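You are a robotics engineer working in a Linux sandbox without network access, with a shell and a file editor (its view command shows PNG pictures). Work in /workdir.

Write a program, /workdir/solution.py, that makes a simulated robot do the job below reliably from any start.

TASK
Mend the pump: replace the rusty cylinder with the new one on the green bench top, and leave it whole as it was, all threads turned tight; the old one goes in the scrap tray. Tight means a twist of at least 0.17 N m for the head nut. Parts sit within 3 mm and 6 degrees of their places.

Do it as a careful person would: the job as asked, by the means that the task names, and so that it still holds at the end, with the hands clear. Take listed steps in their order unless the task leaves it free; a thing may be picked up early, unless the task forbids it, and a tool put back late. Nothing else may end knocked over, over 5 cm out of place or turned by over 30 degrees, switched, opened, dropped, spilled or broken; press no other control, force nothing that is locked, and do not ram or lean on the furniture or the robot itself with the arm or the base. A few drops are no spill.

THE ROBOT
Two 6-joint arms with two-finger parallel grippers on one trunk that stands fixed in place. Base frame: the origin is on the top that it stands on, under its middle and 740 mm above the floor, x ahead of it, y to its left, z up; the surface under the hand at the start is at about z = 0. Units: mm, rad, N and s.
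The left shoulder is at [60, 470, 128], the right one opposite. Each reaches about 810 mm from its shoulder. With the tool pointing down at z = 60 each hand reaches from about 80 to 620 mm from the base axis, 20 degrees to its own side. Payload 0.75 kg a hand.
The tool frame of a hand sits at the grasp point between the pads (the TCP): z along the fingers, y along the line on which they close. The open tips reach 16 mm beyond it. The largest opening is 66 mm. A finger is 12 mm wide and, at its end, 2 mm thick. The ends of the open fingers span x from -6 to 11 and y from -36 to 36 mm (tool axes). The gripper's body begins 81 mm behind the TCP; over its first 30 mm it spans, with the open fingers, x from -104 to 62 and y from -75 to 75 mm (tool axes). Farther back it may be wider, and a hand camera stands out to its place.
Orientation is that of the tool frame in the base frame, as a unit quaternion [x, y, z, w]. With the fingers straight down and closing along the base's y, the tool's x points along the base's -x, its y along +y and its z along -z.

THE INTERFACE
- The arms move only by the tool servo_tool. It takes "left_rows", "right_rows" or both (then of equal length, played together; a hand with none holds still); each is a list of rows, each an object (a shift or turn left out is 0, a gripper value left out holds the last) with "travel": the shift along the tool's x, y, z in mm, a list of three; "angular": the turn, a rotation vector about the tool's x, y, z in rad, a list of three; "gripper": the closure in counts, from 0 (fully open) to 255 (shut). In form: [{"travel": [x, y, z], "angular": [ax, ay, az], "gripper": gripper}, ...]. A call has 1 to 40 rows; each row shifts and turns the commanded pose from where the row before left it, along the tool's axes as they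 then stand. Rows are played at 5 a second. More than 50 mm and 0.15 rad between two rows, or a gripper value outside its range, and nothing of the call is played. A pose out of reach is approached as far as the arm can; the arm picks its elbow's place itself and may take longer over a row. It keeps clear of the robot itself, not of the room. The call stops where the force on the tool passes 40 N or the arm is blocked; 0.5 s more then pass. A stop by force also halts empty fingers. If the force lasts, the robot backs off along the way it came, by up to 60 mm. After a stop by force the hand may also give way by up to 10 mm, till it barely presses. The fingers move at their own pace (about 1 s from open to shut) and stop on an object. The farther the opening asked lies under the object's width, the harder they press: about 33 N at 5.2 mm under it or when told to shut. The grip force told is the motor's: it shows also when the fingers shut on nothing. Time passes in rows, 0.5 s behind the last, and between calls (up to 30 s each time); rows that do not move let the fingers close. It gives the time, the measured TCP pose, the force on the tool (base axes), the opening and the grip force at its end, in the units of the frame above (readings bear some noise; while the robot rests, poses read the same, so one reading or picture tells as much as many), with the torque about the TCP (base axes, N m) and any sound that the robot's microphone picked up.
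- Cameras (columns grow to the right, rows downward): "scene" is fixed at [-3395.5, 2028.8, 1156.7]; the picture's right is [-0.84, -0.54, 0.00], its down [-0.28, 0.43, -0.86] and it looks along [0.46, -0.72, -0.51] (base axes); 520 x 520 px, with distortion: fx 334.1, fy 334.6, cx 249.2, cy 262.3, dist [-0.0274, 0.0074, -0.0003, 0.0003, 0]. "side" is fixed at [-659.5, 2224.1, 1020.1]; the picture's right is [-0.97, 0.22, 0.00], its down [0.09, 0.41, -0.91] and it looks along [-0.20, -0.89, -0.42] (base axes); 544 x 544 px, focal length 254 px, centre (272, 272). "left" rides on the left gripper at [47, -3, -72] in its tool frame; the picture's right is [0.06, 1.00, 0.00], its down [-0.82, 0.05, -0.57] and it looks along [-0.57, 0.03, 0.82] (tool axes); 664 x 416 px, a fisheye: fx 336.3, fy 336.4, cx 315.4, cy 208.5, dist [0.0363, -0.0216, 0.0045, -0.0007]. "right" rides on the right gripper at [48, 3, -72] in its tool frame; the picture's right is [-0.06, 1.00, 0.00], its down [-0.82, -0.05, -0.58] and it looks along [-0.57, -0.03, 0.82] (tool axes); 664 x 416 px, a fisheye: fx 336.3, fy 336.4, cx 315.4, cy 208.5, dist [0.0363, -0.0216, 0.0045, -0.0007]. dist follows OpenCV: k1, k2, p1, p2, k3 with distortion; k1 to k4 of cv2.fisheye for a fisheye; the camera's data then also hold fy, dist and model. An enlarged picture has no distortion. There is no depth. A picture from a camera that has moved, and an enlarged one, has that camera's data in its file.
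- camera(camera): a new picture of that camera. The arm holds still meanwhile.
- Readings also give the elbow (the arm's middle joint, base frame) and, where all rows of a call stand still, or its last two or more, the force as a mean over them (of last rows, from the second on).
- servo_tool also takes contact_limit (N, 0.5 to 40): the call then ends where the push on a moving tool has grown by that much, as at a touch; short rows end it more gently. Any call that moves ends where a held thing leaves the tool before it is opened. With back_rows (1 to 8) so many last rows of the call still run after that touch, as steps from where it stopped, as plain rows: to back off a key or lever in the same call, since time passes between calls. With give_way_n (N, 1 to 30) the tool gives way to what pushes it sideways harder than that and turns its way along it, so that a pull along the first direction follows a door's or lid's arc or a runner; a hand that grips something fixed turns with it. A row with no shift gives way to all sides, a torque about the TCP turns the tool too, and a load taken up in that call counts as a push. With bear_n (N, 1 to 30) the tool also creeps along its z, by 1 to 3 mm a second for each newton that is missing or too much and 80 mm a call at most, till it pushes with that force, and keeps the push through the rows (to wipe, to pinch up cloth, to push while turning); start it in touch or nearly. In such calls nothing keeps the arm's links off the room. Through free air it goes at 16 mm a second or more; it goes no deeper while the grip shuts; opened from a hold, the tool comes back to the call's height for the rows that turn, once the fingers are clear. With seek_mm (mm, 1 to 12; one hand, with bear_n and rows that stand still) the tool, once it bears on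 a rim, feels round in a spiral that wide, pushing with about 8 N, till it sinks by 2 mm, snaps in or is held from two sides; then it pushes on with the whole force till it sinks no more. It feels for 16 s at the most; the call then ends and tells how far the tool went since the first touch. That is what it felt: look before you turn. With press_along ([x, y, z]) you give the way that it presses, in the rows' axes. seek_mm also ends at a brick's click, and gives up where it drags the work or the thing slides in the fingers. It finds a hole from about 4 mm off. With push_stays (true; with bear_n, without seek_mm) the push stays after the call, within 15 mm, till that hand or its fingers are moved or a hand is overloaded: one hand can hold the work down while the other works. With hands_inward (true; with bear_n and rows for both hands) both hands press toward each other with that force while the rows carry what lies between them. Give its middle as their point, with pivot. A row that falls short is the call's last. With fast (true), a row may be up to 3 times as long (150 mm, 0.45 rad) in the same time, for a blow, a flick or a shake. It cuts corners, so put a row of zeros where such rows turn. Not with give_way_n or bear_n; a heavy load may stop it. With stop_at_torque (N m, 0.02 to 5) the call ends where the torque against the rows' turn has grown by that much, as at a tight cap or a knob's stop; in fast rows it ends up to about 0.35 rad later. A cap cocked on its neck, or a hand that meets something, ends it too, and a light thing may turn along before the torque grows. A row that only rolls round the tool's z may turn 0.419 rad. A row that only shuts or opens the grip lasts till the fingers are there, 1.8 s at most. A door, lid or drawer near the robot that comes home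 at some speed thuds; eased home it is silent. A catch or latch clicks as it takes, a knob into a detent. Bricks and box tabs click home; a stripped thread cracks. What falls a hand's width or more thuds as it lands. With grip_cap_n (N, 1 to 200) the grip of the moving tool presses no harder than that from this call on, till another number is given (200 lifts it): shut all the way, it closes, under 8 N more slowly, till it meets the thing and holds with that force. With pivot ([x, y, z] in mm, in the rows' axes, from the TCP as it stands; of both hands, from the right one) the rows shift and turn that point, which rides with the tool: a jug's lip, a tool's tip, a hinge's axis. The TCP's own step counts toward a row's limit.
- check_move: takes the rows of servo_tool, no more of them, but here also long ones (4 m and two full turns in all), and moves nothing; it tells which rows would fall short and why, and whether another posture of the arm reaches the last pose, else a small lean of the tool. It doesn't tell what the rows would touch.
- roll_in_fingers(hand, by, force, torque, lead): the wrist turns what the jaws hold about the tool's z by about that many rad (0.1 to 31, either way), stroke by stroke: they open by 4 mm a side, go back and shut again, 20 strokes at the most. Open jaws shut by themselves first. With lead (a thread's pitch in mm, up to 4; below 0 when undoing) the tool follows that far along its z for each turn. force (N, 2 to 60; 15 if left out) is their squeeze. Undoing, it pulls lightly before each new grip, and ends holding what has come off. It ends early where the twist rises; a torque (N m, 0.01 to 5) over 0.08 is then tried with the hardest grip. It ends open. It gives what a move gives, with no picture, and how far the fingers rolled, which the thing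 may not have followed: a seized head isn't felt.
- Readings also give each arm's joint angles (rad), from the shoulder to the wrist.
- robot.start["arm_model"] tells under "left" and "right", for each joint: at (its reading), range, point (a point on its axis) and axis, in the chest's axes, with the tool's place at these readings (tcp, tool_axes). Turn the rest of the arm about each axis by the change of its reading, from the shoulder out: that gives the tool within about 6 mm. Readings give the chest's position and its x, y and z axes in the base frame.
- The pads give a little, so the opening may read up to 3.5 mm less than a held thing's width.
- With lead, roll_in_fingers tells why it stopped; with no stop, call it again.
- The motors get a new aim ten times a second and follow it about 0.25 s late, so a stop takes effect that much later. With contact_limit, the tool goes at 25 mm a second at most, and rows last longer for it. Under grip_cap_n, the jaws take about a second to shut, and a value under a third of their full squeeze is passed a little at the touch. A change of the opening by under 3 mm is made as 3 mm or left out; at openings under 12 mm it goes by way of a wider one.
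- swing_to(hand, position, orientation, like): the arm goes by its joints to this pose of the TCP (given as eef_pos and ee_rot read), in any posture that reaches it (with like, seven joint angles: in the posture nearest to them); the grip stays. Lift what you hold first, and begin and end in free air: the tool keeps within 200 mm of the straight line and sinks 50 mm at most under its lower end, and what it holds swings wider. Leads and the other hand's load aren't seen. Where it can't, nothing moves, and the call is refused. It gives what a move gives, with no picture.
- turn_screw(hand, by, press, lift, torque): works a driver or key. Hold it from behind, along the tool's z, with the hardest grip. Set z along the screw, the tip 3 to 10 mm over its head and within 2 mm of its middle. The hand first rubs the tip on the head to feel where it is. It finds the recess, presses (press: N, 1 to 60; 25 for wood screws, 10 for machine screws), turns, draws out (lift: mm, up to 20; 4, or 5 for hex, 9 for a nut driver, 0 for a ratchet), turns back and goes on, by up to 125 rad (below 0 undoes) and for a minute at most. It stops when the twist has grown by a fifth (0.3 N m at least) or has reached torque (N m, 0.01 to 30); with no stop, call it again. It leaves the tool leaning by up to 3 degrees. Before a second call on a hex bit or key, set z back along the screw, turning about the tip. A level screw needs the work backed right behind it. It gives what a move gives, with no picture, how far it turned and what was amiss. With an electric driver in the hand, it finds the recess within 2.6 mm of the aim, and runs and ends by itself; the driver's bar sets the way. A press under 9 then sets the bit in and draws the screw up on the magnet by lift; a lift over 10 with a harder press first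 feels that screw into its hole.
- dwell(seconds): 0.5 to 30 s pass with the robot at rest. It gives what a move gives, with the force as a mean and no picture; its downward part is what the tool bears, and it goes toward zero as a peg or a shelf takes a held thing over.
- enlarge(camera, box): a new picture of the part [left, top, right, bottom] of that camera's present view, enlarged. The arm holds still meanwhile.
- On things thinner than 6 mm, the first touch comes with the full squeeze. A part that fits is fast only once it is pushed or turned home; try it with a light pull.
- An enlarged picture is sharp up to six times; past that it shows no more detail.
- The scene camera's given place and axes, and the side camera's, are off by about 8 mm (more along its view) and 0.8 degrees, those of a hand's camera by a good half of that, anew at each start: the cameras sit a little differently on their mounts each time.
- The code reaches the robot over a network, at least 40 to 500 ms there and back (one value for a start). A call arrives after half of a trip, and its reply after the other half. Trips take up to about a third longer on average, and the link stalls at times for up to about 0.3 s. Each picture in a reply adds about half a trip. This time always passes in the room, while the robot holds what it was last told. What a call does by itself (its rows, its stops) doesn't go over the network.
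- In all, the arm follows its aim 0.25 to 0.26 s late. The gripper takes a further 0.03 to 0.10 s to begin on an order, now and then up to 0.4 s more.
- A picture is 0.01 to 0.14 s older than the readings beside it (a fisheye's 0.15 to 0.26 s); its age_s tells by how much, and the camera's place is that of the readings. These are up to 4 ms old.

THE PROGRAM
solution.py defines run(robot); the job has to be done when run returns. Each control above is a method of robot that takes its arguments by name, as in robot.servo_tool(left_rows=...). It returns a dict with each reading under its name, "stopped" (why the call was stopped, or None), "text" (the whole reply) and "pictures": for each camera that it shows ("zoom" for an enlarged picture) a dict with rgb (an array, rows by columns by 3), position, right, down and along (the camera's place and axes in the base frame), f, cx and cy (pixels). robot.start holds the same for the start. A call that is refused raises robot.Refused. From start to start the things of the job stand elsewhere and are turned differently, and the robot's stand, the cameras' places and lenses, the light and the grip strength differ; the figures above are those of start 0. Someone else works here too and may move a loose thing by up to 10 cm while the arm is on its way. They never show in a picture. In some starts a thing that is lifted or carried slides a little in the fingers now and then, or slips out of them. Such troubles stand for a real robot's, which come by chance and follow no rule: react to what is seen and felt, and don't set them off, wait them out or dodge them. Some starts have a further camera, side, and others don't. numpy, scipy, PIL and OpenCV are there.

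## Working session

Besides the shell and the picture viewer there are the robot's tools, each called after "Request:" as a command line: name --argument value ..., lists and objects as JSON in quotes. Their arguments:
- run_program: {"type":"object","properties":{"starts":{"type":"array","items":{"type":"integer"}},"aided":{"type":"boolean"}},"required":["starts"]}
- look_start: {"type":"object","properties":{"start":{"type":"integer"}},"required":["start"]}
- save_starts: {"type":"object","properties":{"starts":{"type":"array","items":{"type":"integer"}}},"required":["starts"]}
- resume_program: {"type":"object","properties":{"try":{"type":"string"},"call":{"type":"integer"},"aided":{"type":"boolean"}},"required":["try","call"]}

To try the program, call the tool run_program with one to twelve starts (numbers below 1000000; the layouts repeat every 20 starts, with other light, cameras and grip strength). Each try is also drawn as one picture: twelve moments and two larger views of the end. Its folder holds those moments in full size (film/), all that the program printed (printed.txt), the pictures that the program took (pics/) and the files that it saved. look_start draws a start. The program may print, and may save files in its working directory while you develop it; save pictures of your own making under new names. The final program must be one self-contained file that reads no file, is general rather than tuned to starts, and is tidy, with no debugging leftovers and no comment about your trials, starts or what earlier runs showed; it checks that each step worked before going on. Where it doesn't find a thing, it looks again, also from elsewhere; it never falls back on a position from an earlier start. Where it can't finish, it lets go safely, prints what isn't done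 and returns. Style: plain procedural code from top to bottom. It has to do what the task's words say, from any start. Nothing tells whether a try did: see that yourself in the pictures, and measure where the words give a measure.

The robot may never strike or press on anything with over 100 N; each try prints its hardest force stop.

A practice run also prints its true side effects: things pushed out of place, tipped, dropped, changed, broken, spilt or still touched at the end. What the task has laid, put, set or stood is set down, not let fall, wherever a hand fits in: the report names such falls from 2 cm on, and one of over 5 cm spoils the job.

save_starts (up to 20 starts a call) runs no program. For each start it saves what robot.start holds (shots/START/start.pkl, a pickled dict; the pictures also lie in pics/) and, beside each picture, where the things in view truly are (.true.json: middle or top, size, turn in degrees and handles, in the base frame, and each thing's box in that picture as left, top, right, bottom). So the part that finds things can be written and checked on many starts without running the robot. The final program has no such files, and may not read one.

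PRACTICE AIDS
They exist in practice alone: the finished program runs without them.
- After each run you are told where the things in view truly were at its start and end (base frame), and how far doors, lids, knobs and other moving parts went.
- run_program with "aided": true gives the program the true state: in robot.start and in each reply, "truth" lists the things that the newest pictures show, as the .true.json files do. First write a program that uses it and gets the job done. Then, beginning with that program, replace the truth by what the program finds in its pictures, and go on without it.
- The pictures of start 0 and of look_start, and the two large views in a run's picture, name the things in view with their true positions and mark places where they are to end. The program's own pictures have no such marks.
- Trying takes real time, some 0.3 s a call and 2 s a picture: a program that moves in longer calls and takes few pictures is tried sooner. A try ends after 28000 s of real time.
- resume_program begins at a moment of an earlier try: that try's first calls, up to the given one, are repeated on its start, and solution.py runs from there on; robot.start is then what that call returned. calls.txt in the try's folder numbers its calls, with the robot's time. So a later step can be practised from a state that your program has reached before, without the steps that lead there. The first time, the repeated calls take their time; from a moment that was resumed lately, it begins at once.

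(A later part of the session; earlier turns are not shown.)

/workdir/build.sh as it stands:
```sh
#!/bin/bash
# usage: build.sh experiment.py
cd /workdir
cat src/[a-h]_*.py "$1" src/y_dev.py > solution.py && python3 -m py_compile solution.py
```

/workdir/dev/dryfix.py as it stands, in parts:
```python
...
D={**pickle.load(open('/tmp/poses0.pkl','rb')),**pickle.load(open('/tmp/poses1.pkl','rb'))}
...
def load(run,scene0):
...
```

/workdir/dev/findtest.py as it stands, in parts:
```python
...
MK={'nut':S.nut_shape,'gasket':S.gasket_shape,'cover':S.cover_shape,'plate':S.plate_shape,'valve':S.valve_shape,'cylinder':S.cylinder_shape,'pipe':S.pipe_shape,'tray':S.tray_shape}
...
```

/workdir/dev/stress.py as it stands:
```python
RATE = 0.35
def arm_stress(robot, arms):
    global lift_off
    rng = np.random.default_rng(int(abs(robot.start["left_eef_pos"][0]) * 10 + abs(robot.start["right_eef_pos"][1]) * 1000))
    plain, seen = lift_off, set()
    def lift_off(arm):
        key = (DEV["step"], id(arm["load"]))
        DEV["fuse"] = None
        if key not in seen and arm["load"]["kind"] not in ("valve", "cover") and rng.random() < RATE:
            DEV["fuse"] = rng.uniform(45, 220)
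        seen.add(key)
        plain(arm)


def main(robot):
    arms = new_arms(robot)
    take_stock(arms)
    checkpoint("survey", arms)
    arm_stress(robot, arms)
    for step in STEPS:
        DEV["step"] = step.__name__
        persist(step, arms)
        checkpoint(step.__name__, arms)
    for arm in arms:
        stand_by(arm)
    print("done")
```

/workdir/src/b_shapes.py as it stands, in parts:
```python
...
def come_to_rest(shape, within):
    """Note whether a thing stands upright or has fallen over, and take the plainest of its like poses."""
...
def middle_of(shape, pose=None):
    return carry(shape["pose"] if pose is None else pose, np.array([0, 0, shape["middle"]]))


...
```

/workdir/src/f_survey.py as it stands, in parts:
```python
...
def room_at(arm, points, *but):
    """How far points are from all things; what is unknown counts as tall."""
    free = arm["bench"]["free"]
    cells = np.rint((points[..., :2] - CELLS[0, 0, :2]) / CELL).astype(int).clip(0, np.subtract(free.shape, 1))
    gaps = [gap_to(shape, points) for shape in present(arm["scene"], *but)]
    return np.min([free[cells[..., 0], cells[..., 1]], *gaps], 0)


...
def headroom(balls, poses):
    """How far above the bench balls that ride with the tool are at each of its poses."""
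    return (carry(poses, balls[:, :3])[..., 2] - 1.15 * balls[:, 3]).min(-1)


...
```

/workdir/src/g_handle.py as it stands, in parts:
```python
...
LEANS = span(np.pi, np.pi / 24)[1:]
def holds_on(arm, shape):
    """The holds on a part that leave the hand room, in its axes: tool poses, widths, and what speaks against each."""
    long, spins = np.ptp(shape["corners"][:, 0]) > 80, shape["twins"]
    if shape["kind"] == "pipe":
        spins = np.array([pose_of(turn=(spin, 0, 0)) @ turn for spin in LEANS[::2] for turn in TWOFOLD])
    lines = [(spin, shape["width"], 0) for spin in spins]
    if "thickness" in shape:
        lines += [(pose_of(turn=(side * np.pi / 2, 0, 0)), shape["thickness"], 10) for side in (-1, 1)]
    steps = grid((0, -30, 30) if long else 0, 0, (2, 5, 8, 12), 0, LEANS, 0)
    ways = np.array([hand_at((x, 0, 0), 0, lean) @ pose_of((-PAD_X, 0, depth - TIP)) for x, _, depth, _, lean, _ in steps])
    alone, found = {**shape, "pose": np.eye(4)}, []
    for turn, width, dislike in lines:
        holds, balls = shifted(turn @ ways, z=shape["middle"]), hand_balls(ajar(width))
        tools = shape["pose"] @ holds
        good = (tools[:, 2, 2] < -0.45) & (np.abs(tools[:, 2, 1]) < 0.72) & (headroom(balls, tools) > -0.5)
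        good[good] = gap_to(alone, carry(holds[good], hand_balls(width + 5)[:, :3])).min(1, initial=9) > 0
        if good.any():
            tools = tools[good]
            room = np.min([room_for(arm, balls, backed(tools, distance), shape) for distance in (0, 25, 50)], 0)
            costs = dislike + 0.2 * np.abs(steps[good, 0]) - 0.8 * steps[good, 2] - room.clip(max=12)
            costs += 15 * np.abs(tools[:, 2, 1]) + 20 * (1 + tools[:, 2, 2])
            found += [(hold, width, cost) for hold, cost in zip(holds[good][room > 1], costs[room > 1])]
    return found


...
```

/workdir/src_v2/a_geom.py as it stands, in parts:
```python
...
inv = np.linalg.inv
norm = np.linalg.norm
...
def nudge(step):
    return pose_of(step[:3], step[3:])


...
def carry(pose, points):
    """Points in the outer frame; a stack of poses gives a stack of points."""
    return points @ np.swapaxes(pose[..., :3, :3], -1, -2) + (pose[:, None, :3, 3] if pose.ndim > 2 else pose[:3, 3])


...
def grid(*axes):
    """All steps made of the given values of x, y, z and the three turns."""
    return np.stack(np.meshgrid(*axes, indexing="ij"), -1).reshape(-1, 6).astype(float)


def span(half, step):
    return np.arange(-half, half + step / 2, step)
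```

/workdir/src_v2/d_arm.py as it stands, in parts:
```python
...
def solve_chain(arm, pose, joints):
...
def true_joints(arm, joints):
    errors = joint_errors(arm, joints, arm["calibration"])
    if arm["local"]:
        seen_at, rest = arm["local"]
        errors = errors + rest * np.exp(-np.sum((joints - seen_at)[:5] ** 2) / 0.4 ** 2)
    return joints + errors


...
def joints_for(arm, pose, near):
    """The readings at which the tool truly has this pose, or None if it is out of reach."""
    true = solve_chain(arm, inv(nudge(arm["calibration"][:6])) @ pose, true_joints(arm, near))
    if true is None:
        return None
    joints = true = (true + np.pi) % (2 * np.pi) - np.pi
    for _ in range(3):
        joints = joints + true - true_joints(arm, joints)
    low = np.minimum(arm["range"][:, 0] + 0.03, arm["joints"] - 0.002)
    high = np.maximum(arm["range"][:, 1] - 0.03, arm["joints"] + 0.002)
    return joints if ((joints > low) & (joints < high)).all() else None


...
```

```bash
cd /workdir; python3 - <<'E'
p='src/g_handle.py';s=open(p).read()
s=s.replace('''    long, spins = np.ptp(shape["corners"][:, 0]) > 80, shape["twins"]
''','''    spins = shape["twins"]
''')
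s=s.replace('''grid((0, -30, 30) if long else 0, 0, (2, 5, 8, 12), 0, LEANS, 0)''','''grid(span((shape["corners"][:, 0].max() - 15) // 30 * 30, 30), 0, (-1, 2, 5, 8, 12), 0, LEANS, 0)''')
s=s.replace("(headroom(balls, tools) > -0.5)","(headroom(balls, tools) > -1)")
open(p,'w').write(s)
p='src/d_arm.py';s=open(p).read()
s=s.replace('''    true = solve_chain(arm, inv(nudge(arm["calibration"][:6])) @ pose, true_joints(arm, near))
    if true is None:
''','''    pose, (_, shoulder, elbow, _, wrist, _) = inv(nudge(arm["calibration"][:6])) @ pose, arm["points"]
    if norm(carry(pose @ inv(arm["tool"]), wrist) - shoulder) > norm(elbow - shoulder) + norm(wrist - elbow):
        return None
    true = solve_chain(arm, pose, true_joints(arm, near))
    if true is None:
''')
open(p,'w').write(s)
E
./build.sh dev/stress.py; cd dev; python3 - <<'E'
import sys; sys.argv=['x','none'][:1]+['2.0']
exec(open('dryfix.py').read())
print(near['points'].round(1))
for name in ('23.1','4.0'):
    run,kind,pose,scene0=D[name];near,far=load(run,scene0)
    shape=MK[kind](np.eye(4));shape['pose']=pose;S.come_to_rest(shape,0.11);near['scene']['x']=shape
    m=S.middle_of(shape);print(shape['pose'].round(2), -near['calibration'][:2])
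    for dy in range(-60,61,15): print([int(S.room_at(near,(m+(dx,dy,0))[None],shape)[0]) for dx in range(-60,121,15)])
    print(len(S.holds_on(near,shape)))
E
python3 dryfix.py 30.0 34.0 25.0
```

```text
2.0 nut [149 101  15] 0s ok
[[ 60.  470.   80.1]
 [ 60.  470.  128.1]
 [151.2 310.9 372.9]
 [233.9 166.5 483.9]
 [275.2  94.3 539.4]
 [274.4  95.4 434.6]]
[[  0.02   1.     0.03  78.67]
 [  0.7   -0.04   0.71 -93.08]
 [  0.71   0.    -0.7   14.29]
 [  0.     0.     0.     1.  ]] [181.79  31.91]
[-1, -1, -1, -1, 10, 0, 0, 0, 0, 0, 0, 0, 0]
[-1, -1, -1, -1, 10, 0, 0, 0, 0, 0, 0, 0, 0]
[-1, -1, -1, -1, 10, 0, 0, 0, 0, 0, 0, 0, 0]
[-1, -1, -1, -1, 13, 0, 0, 0, 0, 0, 0, 0, 0]
[-1, -1, -1, -1, 13, 0, 0, 0, 0, 0, 0, 0, 0]
[-1, -1, -1, -1, 13, 10, 10, 10, 10, 10, 10, 10, 10]
[-1, -1, -1, -1, 13, 25, 25, 25, 25, 25, 25, 25, 25]
[-1, -1, -1, -1, 13, 28, 40, 40, 40, 40, 40, 40, 40]
[-1, -1, -1, -1, 13, 28, 43, 55, 55, 55, 55, 55, 55]
30.0 plate [129 109  16] 1s ok 
      plate left width 55.5 pick -34.0 set -23.0 tilt 26.0 to 0.0 [205. 355.   0.] fails 0.0
34.0 plate [ 78 175   9] 1s ok 
      plate left width 55.5 pick -19.0 set -15.0 tilt 12.0 to 0.0 [145. 385.   0.] fails 0.0
25.0 cylinder [ -88 -329   25] 20s ok 
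      cylinder right width 54.6 pick 0.0 set 0.0 tilt 0.0 to 0.0 [140.  -5.   0.] fails 2.0Traceback (most recent call last):
  File "<stdin>", line 9, in <module>
  File "/workdir/solution.py", line 1472, in holds_on
    holds, balls = shifted(turn @ ways, z=shape["middle"]), hand_balls(ajar(width))
                           ~~~~~^~~~~~
ValueError: matmul: Input operand 1 has a mismatch in its core dimension 0, with gufunc signature (n?,k),(k,m?)->(n?,m?) (size 0 is different from 4)
```

```bash
cd /workdir; sed -i 's|span((shape\["corners"\]\[:, 0\].max() - 15) // 30 \* 30, 30)|span(shape["corners"][:, 0].max() // 40 * 30, 30)|' src/g_handle.py; grep -n "// 40" src/g_handle.py; ./build.sh dev/stress.py
```

```text
208:    steps = grid(span(shape["corners"][:, 0].max() // 40 * 30, 30), 0, (-1, 2, 5, 8, 12), 0, LEANS, 0)
```

Request:
run_program --starts '[41]' --aided true

```text
start 41: the program ran to its end; ended at 2002 s after 938 calls; force stops 0; side effects: none; picture: runs/024_start41/film.png
truly, at the start (base frame, mm): cylinder middle [179.0, -219.0, 25.0], turned 48.0 degrees; valve plate middle [125.0, 125.0, 154.0], turned -90.0 degrees; head gasket middle [125.0, 125.0, 160.0], turned -90.0 degrees; head cover middle [125.0, 125.0, 176.0], turned -90.0 degrees; cylinder middle [125.0, -65.0, 125.0], turned -90.0 degrees; head cover middle [125.0, -65.0, 175.0], turned -90.0 degrees; copper pipe middle [125.0, 30.0, 203.0], turned -90.0 degrees; head nut middle [164.0, 125.0, 194.0], turned -90.0 degrees; rusty cylinder middle [125.0, 125.0, 125.0], turned -90.0 degrees; pump scrap top [213.0, 317.0, 4.0], turned -95.0 degrees; leaflet middle [339.0, -265.0, 133.0], turned -90.0 degrees; scrap tray middle [213.0, 317.0, 13.0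], turned -95.0 degrees
truly, at the end (base frame, mm): cylinder middle [125.0, 126.0, 125.0], turned 37.0 degrees; head gasket middle [290.0, 26.0, 2.0], turned -29.0 degrees; head cover middle [270.0, 121.0, 16.0], turned -163.0 degrees; cylinder middle [125.0, -65.0, 125.0], turned -90.0 degrees; valve plate middle [125.0, -65.0, 154.0], turned -90.0 degrees; head gasket middle [125.0, -65.0, 160.0], turned -90.0 degrees; head cover middle [125.0, -65.0, 175.0], turned -90.0 degrees; copper pipe middle [129.0, -60.0, 189.0], turned 0.0 degrees; head nut middle [-35.0, 206.0, 10.0], turned -97.0 degrees; head nut middle [328.0, 130.0, 12.0], turned 102.0 degrees; head nut middle [86.0, -65.0, 194.0], turned -90.0 degrees; rusty cylinder middle [217.0, 343.0, 31.0], turned 102.0 degrees; pump scrap top [216.0, 318.0, 4.0], turned -94.0 degrees; leaflet middle [339.0, -265.0, 133.0], turned -90.0 degrees; scrap tray middle [216.0, 318.0, 13.0], turned -94.0 degrees
Setback: the pipe slipped out of the fingers.
Setback: the nut slipped out of the fingers.
Setback: the cylinder slipped out of the fingers.
Setback: the tray is not where it was.
Setback: the cylinder slipped out of the fingers.
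Setback: the plate slipped out of the fingers.
Setback: the gasket slipped out of the fingers.
Setback: the cover slipped out of the fingers.
Setback: the gasket is not where it was.
Setback: the gasket is not where it was.
Setback: the gasket is not where it was.
Setback: the gasket is not where it was.
Setback: the gasket is not where it was.
Setback: the gasket is not where it was.
Setback: the gasket is not where it was.
EXC Trouble('there were too many setbacks')
```

```bash
cd /workdir; cat > ev.sh <<'E'
#!/bin/bash
# usage: ev.sh RUN [extra pattern]  -- the events of a run
d=$(ls -d /workdir/runs/$1* | head -1); grep -E "SETBACK|closely|set right|  ! |Trouble|Error|guess|standing${2:+|$2}" $d/dev.txt | awk '/guess/{if(++g>2)next} !/guess/{g=0} {print}' | cut -c1-${W:-190}
E
chmod +x ev.sh; ./ev.sh 024 'spot.*(gasket|tray)' | head -90
```

```text
[30 p14]   standing tray 0.65 218 [ 187. -391.   24.] 15
[30 p14]   standing tray 0.97 240 [ 88. 287.  13.] 1
[30 p14]   standing cylinder 0.66 463 [  54. -249.   26.] 0
[42 p17]   ! servo_tool DEV DROP: the held thing left the tool ['heard: thud']
[42 p17] SETBACK park_pipe the pipe slipped out of the fingers
[55 p21]   guess pipe 4 0.73 0.23 [162.   3.   8.] 95
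[65 p24] closely pipe 3 0.59 0.50 [162.   4.   5.] 103
[68 p24] set right pipe right width 7.7 pick -5.0 set -43.0 tilt 103.0 to 55.0 [  0. -95. 209.] fails 0.0
[115 p29] set right pipe right width 7.7 pick -8.0 set -43.0 tilt 54.0 to 10.0 [  0. -95. 209.] fails 22.0
[168 p38]   ! servo_tool DEV DROP: the held thing left the tool []
[168 p38] SETBACK strip_head the nut slipped out of the fingers
[181 p42]   guess nut 4 0.79 0.44 [-39.  95. 205.] 7
[190 p45] closely nut 3 0.71 0.40 [-39.  95. 205.] 2
[285 p62]    spot left 0.88 141 gasket [-0.2 -0.3 -0.1] [0.1 0.  0. ] at [169.5  -5.8   0.9]
[317 p69]   ! servo_tool DEV DROP: the held thing left the tool []
[317 p69] SETBACK scrap_cylinder the cylinder slipped out of the fingers
[330 p73]   guess cylinder 4 0.83 0.48 [ -1.  98. 133.] 163
[339 p76] closely cylinder 3 0.71 0.38 [ -1.  98. 133.] 17
[342 p76] set right cylinder left width 54.6 pick -8.0 set -15.0 tilt 17.0 to 0.0 [140. 145.   0.] fails 0.0
[381 p85]    spot left 0.00 0 tray [0. 0. 0.] [0. 0. 0.] at [ 87.7 287.3   0. ]
[381 p85] SETBACK scrap_cylinder the tray is not where it was
[394 p89]   guess tray 4 0.64 0.20 [ 77. 281.  36.] 178
[403 p92] closely tray 3 0.62 0.15 [101. 301.  40.] 152
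[403 p92]   guess tray 4 0.51 0.18 [102. 304.  10.] 176
[414 p95] closely tray 3 0.54 0.18 [105. 291.   9.] 4
[414 p95]   guess tray 4 0.49 0.11 [198. 275.  15.] 178
[426 p99]   guess tray 4 0.64 0.29 [ 87. 288.  17.] 179
[436 p102] closely tray 3 0.60 0.21 [ 88. 283.  13.] 2
[436 p102]   guess tray 4 0.47 0.24 [ 87. 284.  19.] 10
[436 p102]   guess tray 4 0.41 0.17 [ 86. 284.  33.] 164
[458 p109] closely tray 3 0.49 0.18 [-286.  182.   27.] 170
[472 p113]   guess tray 4 0.99 0.24 [ 87. 287.   9.] 4
[481 p116] closely tray 3 0.55 0.19 [ 97. 266.  18.] 175
[481 p116]   guess tray 4 0.97 0.24 [ 85. 274.  22.] 6
[481 p116]   guess tray 4 0.94 0.23 [ 86. 287.  39.] 177
[489 p118]   ! servo_tool stopped in row 31 (left hand): the held thing left the tool; the commanded pose is now the measured one ['heard: thud']
[489 p118] SETBACK scrap_cylinder the cylinder slipped out of the fingers
[503 p122]   guess cylinder 4 0.68 0.30 [ 91. 313.  33.] 92
[513 p125] closely cylinder 3 0.56 0.31 [ 92. 313.  32.] 90
[525 p129]   guess tray 4 0.71 0.23 [ 90. 276.  44.] 155
[534 p132] closely tray 3 0.93 0.47 [ 92. 291.  14.] 3
[582 p144]   ! servo_tool DEV DROP: the held thing left the tool ['heard: thud']
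[582 p144] SETBACK build_head the plate slipped out of the fingers
[595 p148]   guess plate 4 0.82 0.55 [228. 207.   6.] 0
[604 p151] closely plate 3 0.81 0.51 [229. 207.   5.] 0
[616 p155]   guess valve 4 0.65 0.47 [228. 206.  12.] 4
[625 p158] closely valve 3 0.77 0.57 [229. 207.  11.] 3
[655 p166]    spot left 0.86 134 gasket [-1.5 -0.2  0.1] [ 0.1  0.  -0.1] at [168.   -6.1   1. ]
[657 p167]    spot left 0.86 139 gasket [ 0.8 -0.3 -0.4] [ 0.1 -0.1  0. ] at [168.8  -6.3   0.6]
[667 p168]   ! servo_tool DEV DROP: the held thing left the tool ['heard: thud']
[667 p168] SETBACK build_head the gasket slipped out of the fingers
[680 p172]   guess cover 4 0.92 0.61 [166.  -5.  14.] 0
[689 p175] closely cover 3 0.82 0.57 [166.  -5.  14.] 1
[701 p179]   guess gasket 4 0.53 0.10 [  28. -105.  194.] 39
[711 p182] closely gasket 3 0.54 0.11 [  16. -107.  147.] 139
[711 p182]   guess gasket 4 0.52 0.07 [ -60. -109.  194.] 138
[720 p185] closely gasket 3 0.43 0.18 [ -42. -107.  219.] 155
[720 p185]   guess gasket 4 0.39 0.14 [ 77. -74. 208.] 174
[720 p185]   guess gasket 4 0.39 0.09 [  27. -105.  206.] 164
[723 p185] set right cover left width 55.5 pick 0.0 set 0.0 tilt 0.0 to 0.0 [230. 205.  -4.] fails 0.0
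[735 p188]   ! servo_tool stopped in row 25 (left hand): the held thing left the tool; the commanded pose is now the measured one []
[735 p188] SETBACK build_head the cover slipped out of the fingers
[748 p192]   guess cover 4 0.87 0.44 [145.  92.  14.] 2
[757 p195] closely cover 3 0.79 0.50 [145.  91.  13.] 2
[769 p199]   guess gasket 4 0.87 0.52 [165.  -5.   2.] 1
[778 p202] closely gasket 3 0.86 0.50 [165.  -4.   2.] 1
[782 p203]    spot left 0.00 0 gasket [0. 0. 0.] [0. 0. 0.] at [165.2  -4.3   0.5]
[782 p203] SETBACK build_head the gasket is not where it was
[795 p207]   guess gasket 4 0.79 0.51 [165.  -4.   2.] 0
[804 p210] closely gasket 3 0.88 0.50 [165.  -4.   2.] 1
[808 p211]    spot left 0.00 0 gasket [0. 0. 0.] [0. 0. 0.] at [165.2  -4.    0.5]
[808 p211] SETBACK build_head the gasket is not where it was
[821 p215]   guess gasket 4 0.82 0.45 [165.  -4.   3.] 0
[830 p218] closely gasket 3 0.85 0.49 [165.  -4.   2.] 0
[834 p219]    spot left 0.00 0 gasket [0. 0. 0.] [0. 0. 0.] at [165.2  -4.3   0.5]
[834 p219] SETBACK build_head the gasket is not where it was
[847 p223]   guess gasket 4 0.81 0.45 [165.  -4.   3.] 0
[856 p226] closely gasket 3 0.84 0.47 [165.  -4.   2.] 1
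[860 p227]    spot left 0.00 0 gasket [0. 0. 0.] [0. 0. 0.] at [165.2  -3.9   0.5]
[860 p227] SETBACK build_head the gasket is not where it was
[873 p231]   guess gasket 4 0.81 0.44 [165.  -4.   2.] 0
[882 p234] closely gasket 3 0.85 0.49 [165.  -4.   2.] 0
[886 p235]    spot left 0.00 0 gasket [0. 0. 0.] [0. 0. 0.] at [165.1  -4.1   0.5]
[886 p235] SETBACK build_head the gasket is not where it was
[899 p239]   guess gasket 4 0.78 0.50 [165.  -4.   2.] 0
[908 p242] closely gasket 3 0.69 0.39 [165.  -4.   2.] 0
[912 p243]    spot left 0.00 0 gasket [0. 0. 0.] [0. 0. 0.] at [165.1  -4.3   0.5]
[912 p243] SETBACK build_head the gasket is not where it was
[925 p247]   guess gasket 4 0.82 0.45 [165.  -4.   2.] 0
[934 p250] closely gasket 3 0.87 0.50 [165.  -4.   2.] 1
```

```bash
cd /workdir; grep -n "p2[4-9]\]\|p3[0-3]\]" runs/024_start41/dev.txt | grep -v press | cut -c1-150 | head -24; python3 dev/view.py 024 a.png 2 1 134 85 28 29
```

```text
16:[65 p24] closely pipe 3 0.59 0.50 [162.   4.   5.] 103
17:[65 p24]    truth copper pipe [149  20   9] -140/102
18:[65 p24]    found left 
19:[68 p24] set right pipe right width 7.7 pick -5.0 set -43.0 tilt 103.0 to 55.0 [  0. -95. 209.] fails 0.0
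20:[70 p25]    spot right 0.61 46 pipe [ 1.6  2.2 -1.3] [-0.6 -0.4  0.4] at [164.    6.6   3.5]
21:[72 p26]    spot right 0.91 69 pipe [ 2.   1.9 -1.6] [-0.3  0.5 -0. ] at [165.9   8.5   1.8]
22:[77 p26] close in pipe [-1.3  0.7  2. ] [0.  0.2 0. ]
23:[78 p26] grab pipe 8.7
24:[81 p27]    grip right 0.95 55 pipe [-0.5 -0.7 -0.1] [-0.9 -0.3 -0. ] at [166.4   6.   20.9] 102.4
25:[81 p27]    truth copper pipe [149  17  28] -140/101
26:[83 p28]    grip right 0.74 42 pipe [ 0.4  0.  -0.1] [ 0.6 -0.2  0.3] at [ -1.1 -96.9 249.2] 53.5
27:[83 p28]    truth copper pipe [   5 -116  239] 0/53
30:[90 p29]    spot right 0.56 43 pipe [ 2.1 -5.2 -1. ] [ 0.4 -0.6 -0.7] at [  3.2 -99.9 206.6]
31:[115 p29] set right pipe right width 7.7 pick -8.0 set -43.0 tilt 54.0 to 10.0 [  0. -95. 209.] fails 22.0
32:[117 p30]    spot right 0.78 63 pipe [-0.5 -2.3  1.1] [0.9 0.7 1.1] at [   2.7 -102.3  207.7]
33:[119 p31]    spot right 0.76 66 pipe [4.  0.3 1.7] [ 1.5  2.2 -0. ] at [   6.7 -101.9  209.4]
34:[124 p31] close in pipe [ 0.5 -0.8 -0.9] [-0.2 -0.1 -0. ]
35:[125 p31] grab pipe 8.7
36:[128 p32]    grip right 0.80 49 pipe [ 1.2 -0.1 -0.5] [0.9 1.1 0.1] at [   5.7 -102.9  246. ] 52.0
37:[128 p32]    truth copper pipe [   7 -103  225] 0/0
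38:[130 p33]    grip right 0.71 44 pipe [ 0.7 -0.1  1.1] [ 1.  -3.3 -0.1] at [ -0.1 -94.5 243.8] 10.7
39:[130 p33]    truth copper pipe [  3 -82 229] -2/42
```

View /workdir/v/a.png

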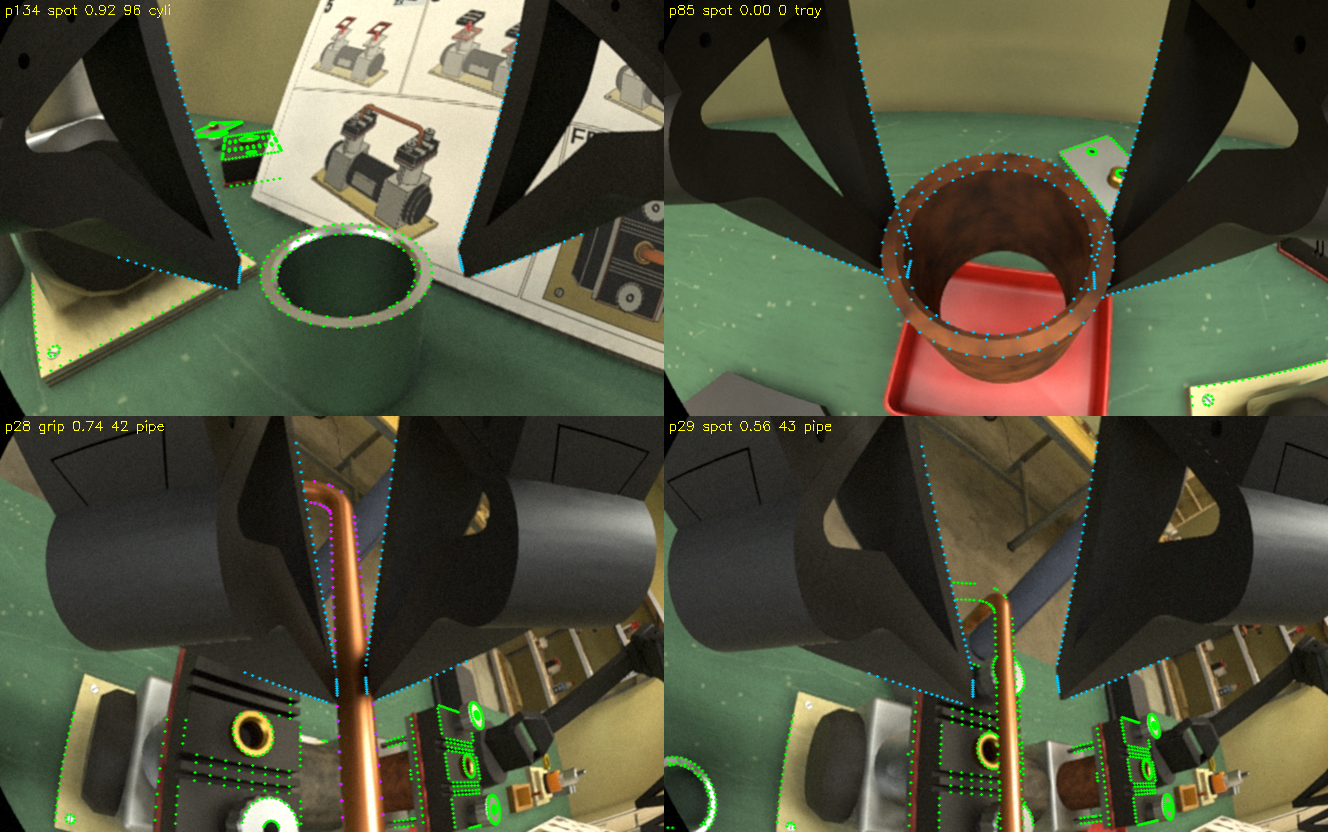

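```bash
cd /workdir && ls -la . src dev && wc -l src/*.py && cat build.sh ev.sh
```

```text
.:
total 164
drwxr-xr-x 12 agent agent  4096 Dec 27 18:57 .
drwxr-xr-x 22 root  root   4096 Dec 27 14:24 ..
drwxr-xr-x  2 agent agent  4096 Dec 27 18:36 __pycache__
-rwxr-xr-x  1 agent agent   144 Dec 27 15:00 build.sh
drwxr-xr-x  2 agent agent  4096 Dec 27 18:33 dev
-rwxr-xr-x  1 agent agent   274 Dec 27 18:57 ev.sh
-rwxr-xr-x  1 agent agent   169 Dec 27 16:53 last.sh
-rw-r--r--  1 agent agent   703 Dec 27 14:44 mont.py
drwxr-xr-x  2 agent agent  4096 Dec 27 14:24 pics
drwxr-xr-x 56 agent agent  4096 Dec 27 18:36 runs
drwxr-xr-x 22 agent agent  4096 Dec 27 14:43 shots
-rw-r--r--  1 agent agent 97300 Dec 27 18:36 solution.py
drwxr-xr-x  2 agent agent  4096 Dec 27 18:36 src
drwxr-xr-x  2 agent agent  4096 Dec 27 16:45 src_v1
drwxr-xr-x  2 agent agent  4096 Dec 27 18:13 src_v2
drwxr-xr-x  3 agent agent  4096 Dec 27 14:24 start0
-rw-r--r--  1 agent agent   561 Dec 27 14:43 tools_list.py
drwxr-xr-x  2 agent agent  4096 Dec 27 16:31 v

dev:
total 288
drwxr-xr-x  2 agent agent  4096 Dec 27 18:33 .
drwxr-xr-x 12 agent agent  4096 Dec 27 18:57 ..
-rw-r--r--  1 agent agent   847 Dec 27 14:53 G.pkl
-rw-r--r--  1 agent agent   666 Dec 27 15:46 c1.py
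-rw-r--r--  1 agent agent   796 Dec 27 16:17 c2.py
-rw-r--r--  1 agent agent  1856 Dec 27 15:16 common.py
-rw-r--r--  1 agent agent   860 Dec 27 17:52 crop.py
-rw-r--r--  1 agent agent  4706 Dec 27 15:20 cur.py
-rw-r--r--  1 agent agent   543 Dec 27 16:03 drift.py
-rw-r--r--  1 agent agent  2973 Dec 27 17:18 drops.py
-rw-r--r--  1 agent agent  3501 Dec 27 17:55 drops2.py
-rw-r--r--  1 agent agent   699 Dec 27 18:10 dropset.py
-rw-r--r--  1 agent agent   714 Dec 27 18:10 dropview.py
-rw-r--r--  1 agent agent  2206 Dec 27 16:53 dry.py
-rw-r--r--  1 agent agent  1778 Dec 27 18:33 dryfix.py
-rw-r--r--  1 agent agent  1451 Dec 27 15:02 e1.py
-rw-r--r--  1 agent agent  1325 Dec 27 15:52 e10.py
-rw-r--r--  1 agent agent   337 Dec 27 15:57 e11.py
-rw-r--r--  1 agent agent  1647 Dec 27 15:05 e2.py
-rw-r--r--  1 agent agent  2016 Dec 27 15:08 e3.py
-rw-r--r--  1 agent agent  1268 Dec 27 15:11 e4.py
-rw-r--r--  1 agent agent   984 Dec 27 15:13 e5.py
-rw-r--r--  1 agent agent  2169 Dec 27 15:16 e6.py
-rw-r--r--  1 agent agent  2850 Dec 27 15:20 e7.py
-rw-r--r--  1 agent agent   454 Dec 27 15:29 e8.py
-rw-r--r--  1 agent agent   541 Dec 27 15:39 e9.py
-rw-r--r--  1 agent agent  6442 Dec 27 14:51 edge0.py
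-rw-r--r--  1 agent agent     1 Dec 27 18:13 empty.py
-rw-r--r--  1 agent agent   339 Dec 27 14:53 f1.py
-rw-r--r--  1 agent agent   548 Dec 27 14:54 f2.py
-rw-r--r--  1 agent agent  1804 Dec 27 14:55 f3.py
-rw-r--r--  1 agent agent  2062 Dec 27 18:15 findtest.py
-rw-r--r--  1 agent agent   248 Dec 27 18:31 full.py
-rw-r--r--  1 agent agent   426 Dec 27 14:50 g1.py
-rw-r--r--  1 agent agent  1218 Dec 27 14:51 g2.py
-rw-r--r--  1 agent agent   557 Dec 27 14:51 g3.py
-rw-r--r--  1 agent agent  1523 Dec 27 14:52 g4.py
-rw-r--r--  1 agent agent 43946 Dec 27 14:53 g5.pkl
-rw-r--r--  1 agent agent   682 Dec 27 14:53 g5.py
-rw-r--r--  1 agent agent  1614 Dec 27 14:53 g6.py
-rw-r--r--  1 agent agent  1157 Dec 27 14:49 k1.py
-rw-r--r--  1 agent agent   806 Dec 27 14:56 k2.py
-rw-r--r--  1 agent agent  1564 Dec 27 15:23 m1.py
-rw-r--r--  1 agent agent  2001 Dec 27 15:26 m2.py
-rw-r--r--  1 agent agent   881 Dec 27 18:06 maps.py
-rw-r--r--  1 agent agent  2021 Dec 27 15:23 meas.py
-rw-r--r--  1 agent agent  1122 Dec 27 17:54 nutfit.py
-rw-r--r--  1 agent agent  1220 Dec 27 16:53 odd.py
-rw-r--r--  1 agent agent   291 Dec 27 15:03 p1.py
-rw-r--r--  1 agent agent   548 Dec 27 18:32 poses.py
-rw-r--r--  1 agent agent  1273 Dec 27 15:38 r1.py
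-rw-r--r--  1 agent agent   994 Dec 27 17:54 rect.py
-rw-r--r--  1 agent agent   714 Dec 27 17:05 sb.py
-rw-r--r--  1 agent agent   998 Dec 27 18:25 standtest.py
-rw-r--r--  1 agent agent   819 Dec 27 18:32 stress.py
-rw-r--r--  1 agent agent  1028 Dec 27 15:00 t1.py
-rw-r--r--  1 agent agent   945 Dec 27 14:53 util.py
-rw-r--r--  1 agent agent   689 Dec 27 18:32 valvetest.py
-rw-r--r--  1 agent agent  3066 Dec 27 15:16 view.py
-rw-r--r--  1 agent agent  2586 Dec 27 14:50 vis0.py

src:
total 124
drwxr-xr-x  2 agent agent  4096 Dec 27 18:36 .
drwxr-xr-x 12 agent agent  4096 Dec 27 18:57 ..
-rw-r--r--  1 agent agent  2430 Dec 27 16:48 a_geom.py
-rw-r--r--  1 agent agent 11903 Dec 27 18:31 b_shapes.py
-rw-r--r--  1 agent agent  9905 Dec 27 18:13 c_vision.py
-rw-r--r--  1 agent agent 10189 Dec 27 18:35 d_arm.py
-rw-r--r--  1 agent agent  6396 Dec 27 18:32 e_look.py
-rw-r--r--  1 agent agent  9821 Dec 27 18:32 f_survey.py
-rw-r--r--  1 agent agent 10088 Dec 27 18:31 f_tfind.py
-rw-r--r--  1 agent agent 13773 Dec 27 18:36 g_handle.py
-rw-r--r--  1 agent agent 16870 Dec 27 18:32 h_steps.py
-rw-r--r--  1 agent agent  5106 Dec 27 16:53 y_dev.py
   85 src/a_geom.py
  243 src/b_shapes.py
  193 src/c_vision.py
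  219 src/d_arm.py
  129 src/e_look.py
  211 src/f_survey.py
  180 src/f_tfind.py
  295 src/g_handle.py
  409 src/h_steps.py
  124 src/y_dev.py
 2088 total
#!/bin/bash
# usage: build.sh experiment.py
cd /workdir
cat src/[a-h]_*.py "$1" src/y_dev.py > solution.py && python3 -m py_compile solution.py
#!/bin/bash
# usage: ev.sh RUN [extra pattern]  -- the events of a run
d=$(ls -d /workdir/runs/$1* | head -1); grep -E "SETBACK|closely|set right|  ! |Trouble|Error|guess|standing${2:+|$2}" $d/dev.txt | awk '/guess/{if(++g>2)next} !/guess/{g=0} {print}' | cut -c1-${W:-190}
```

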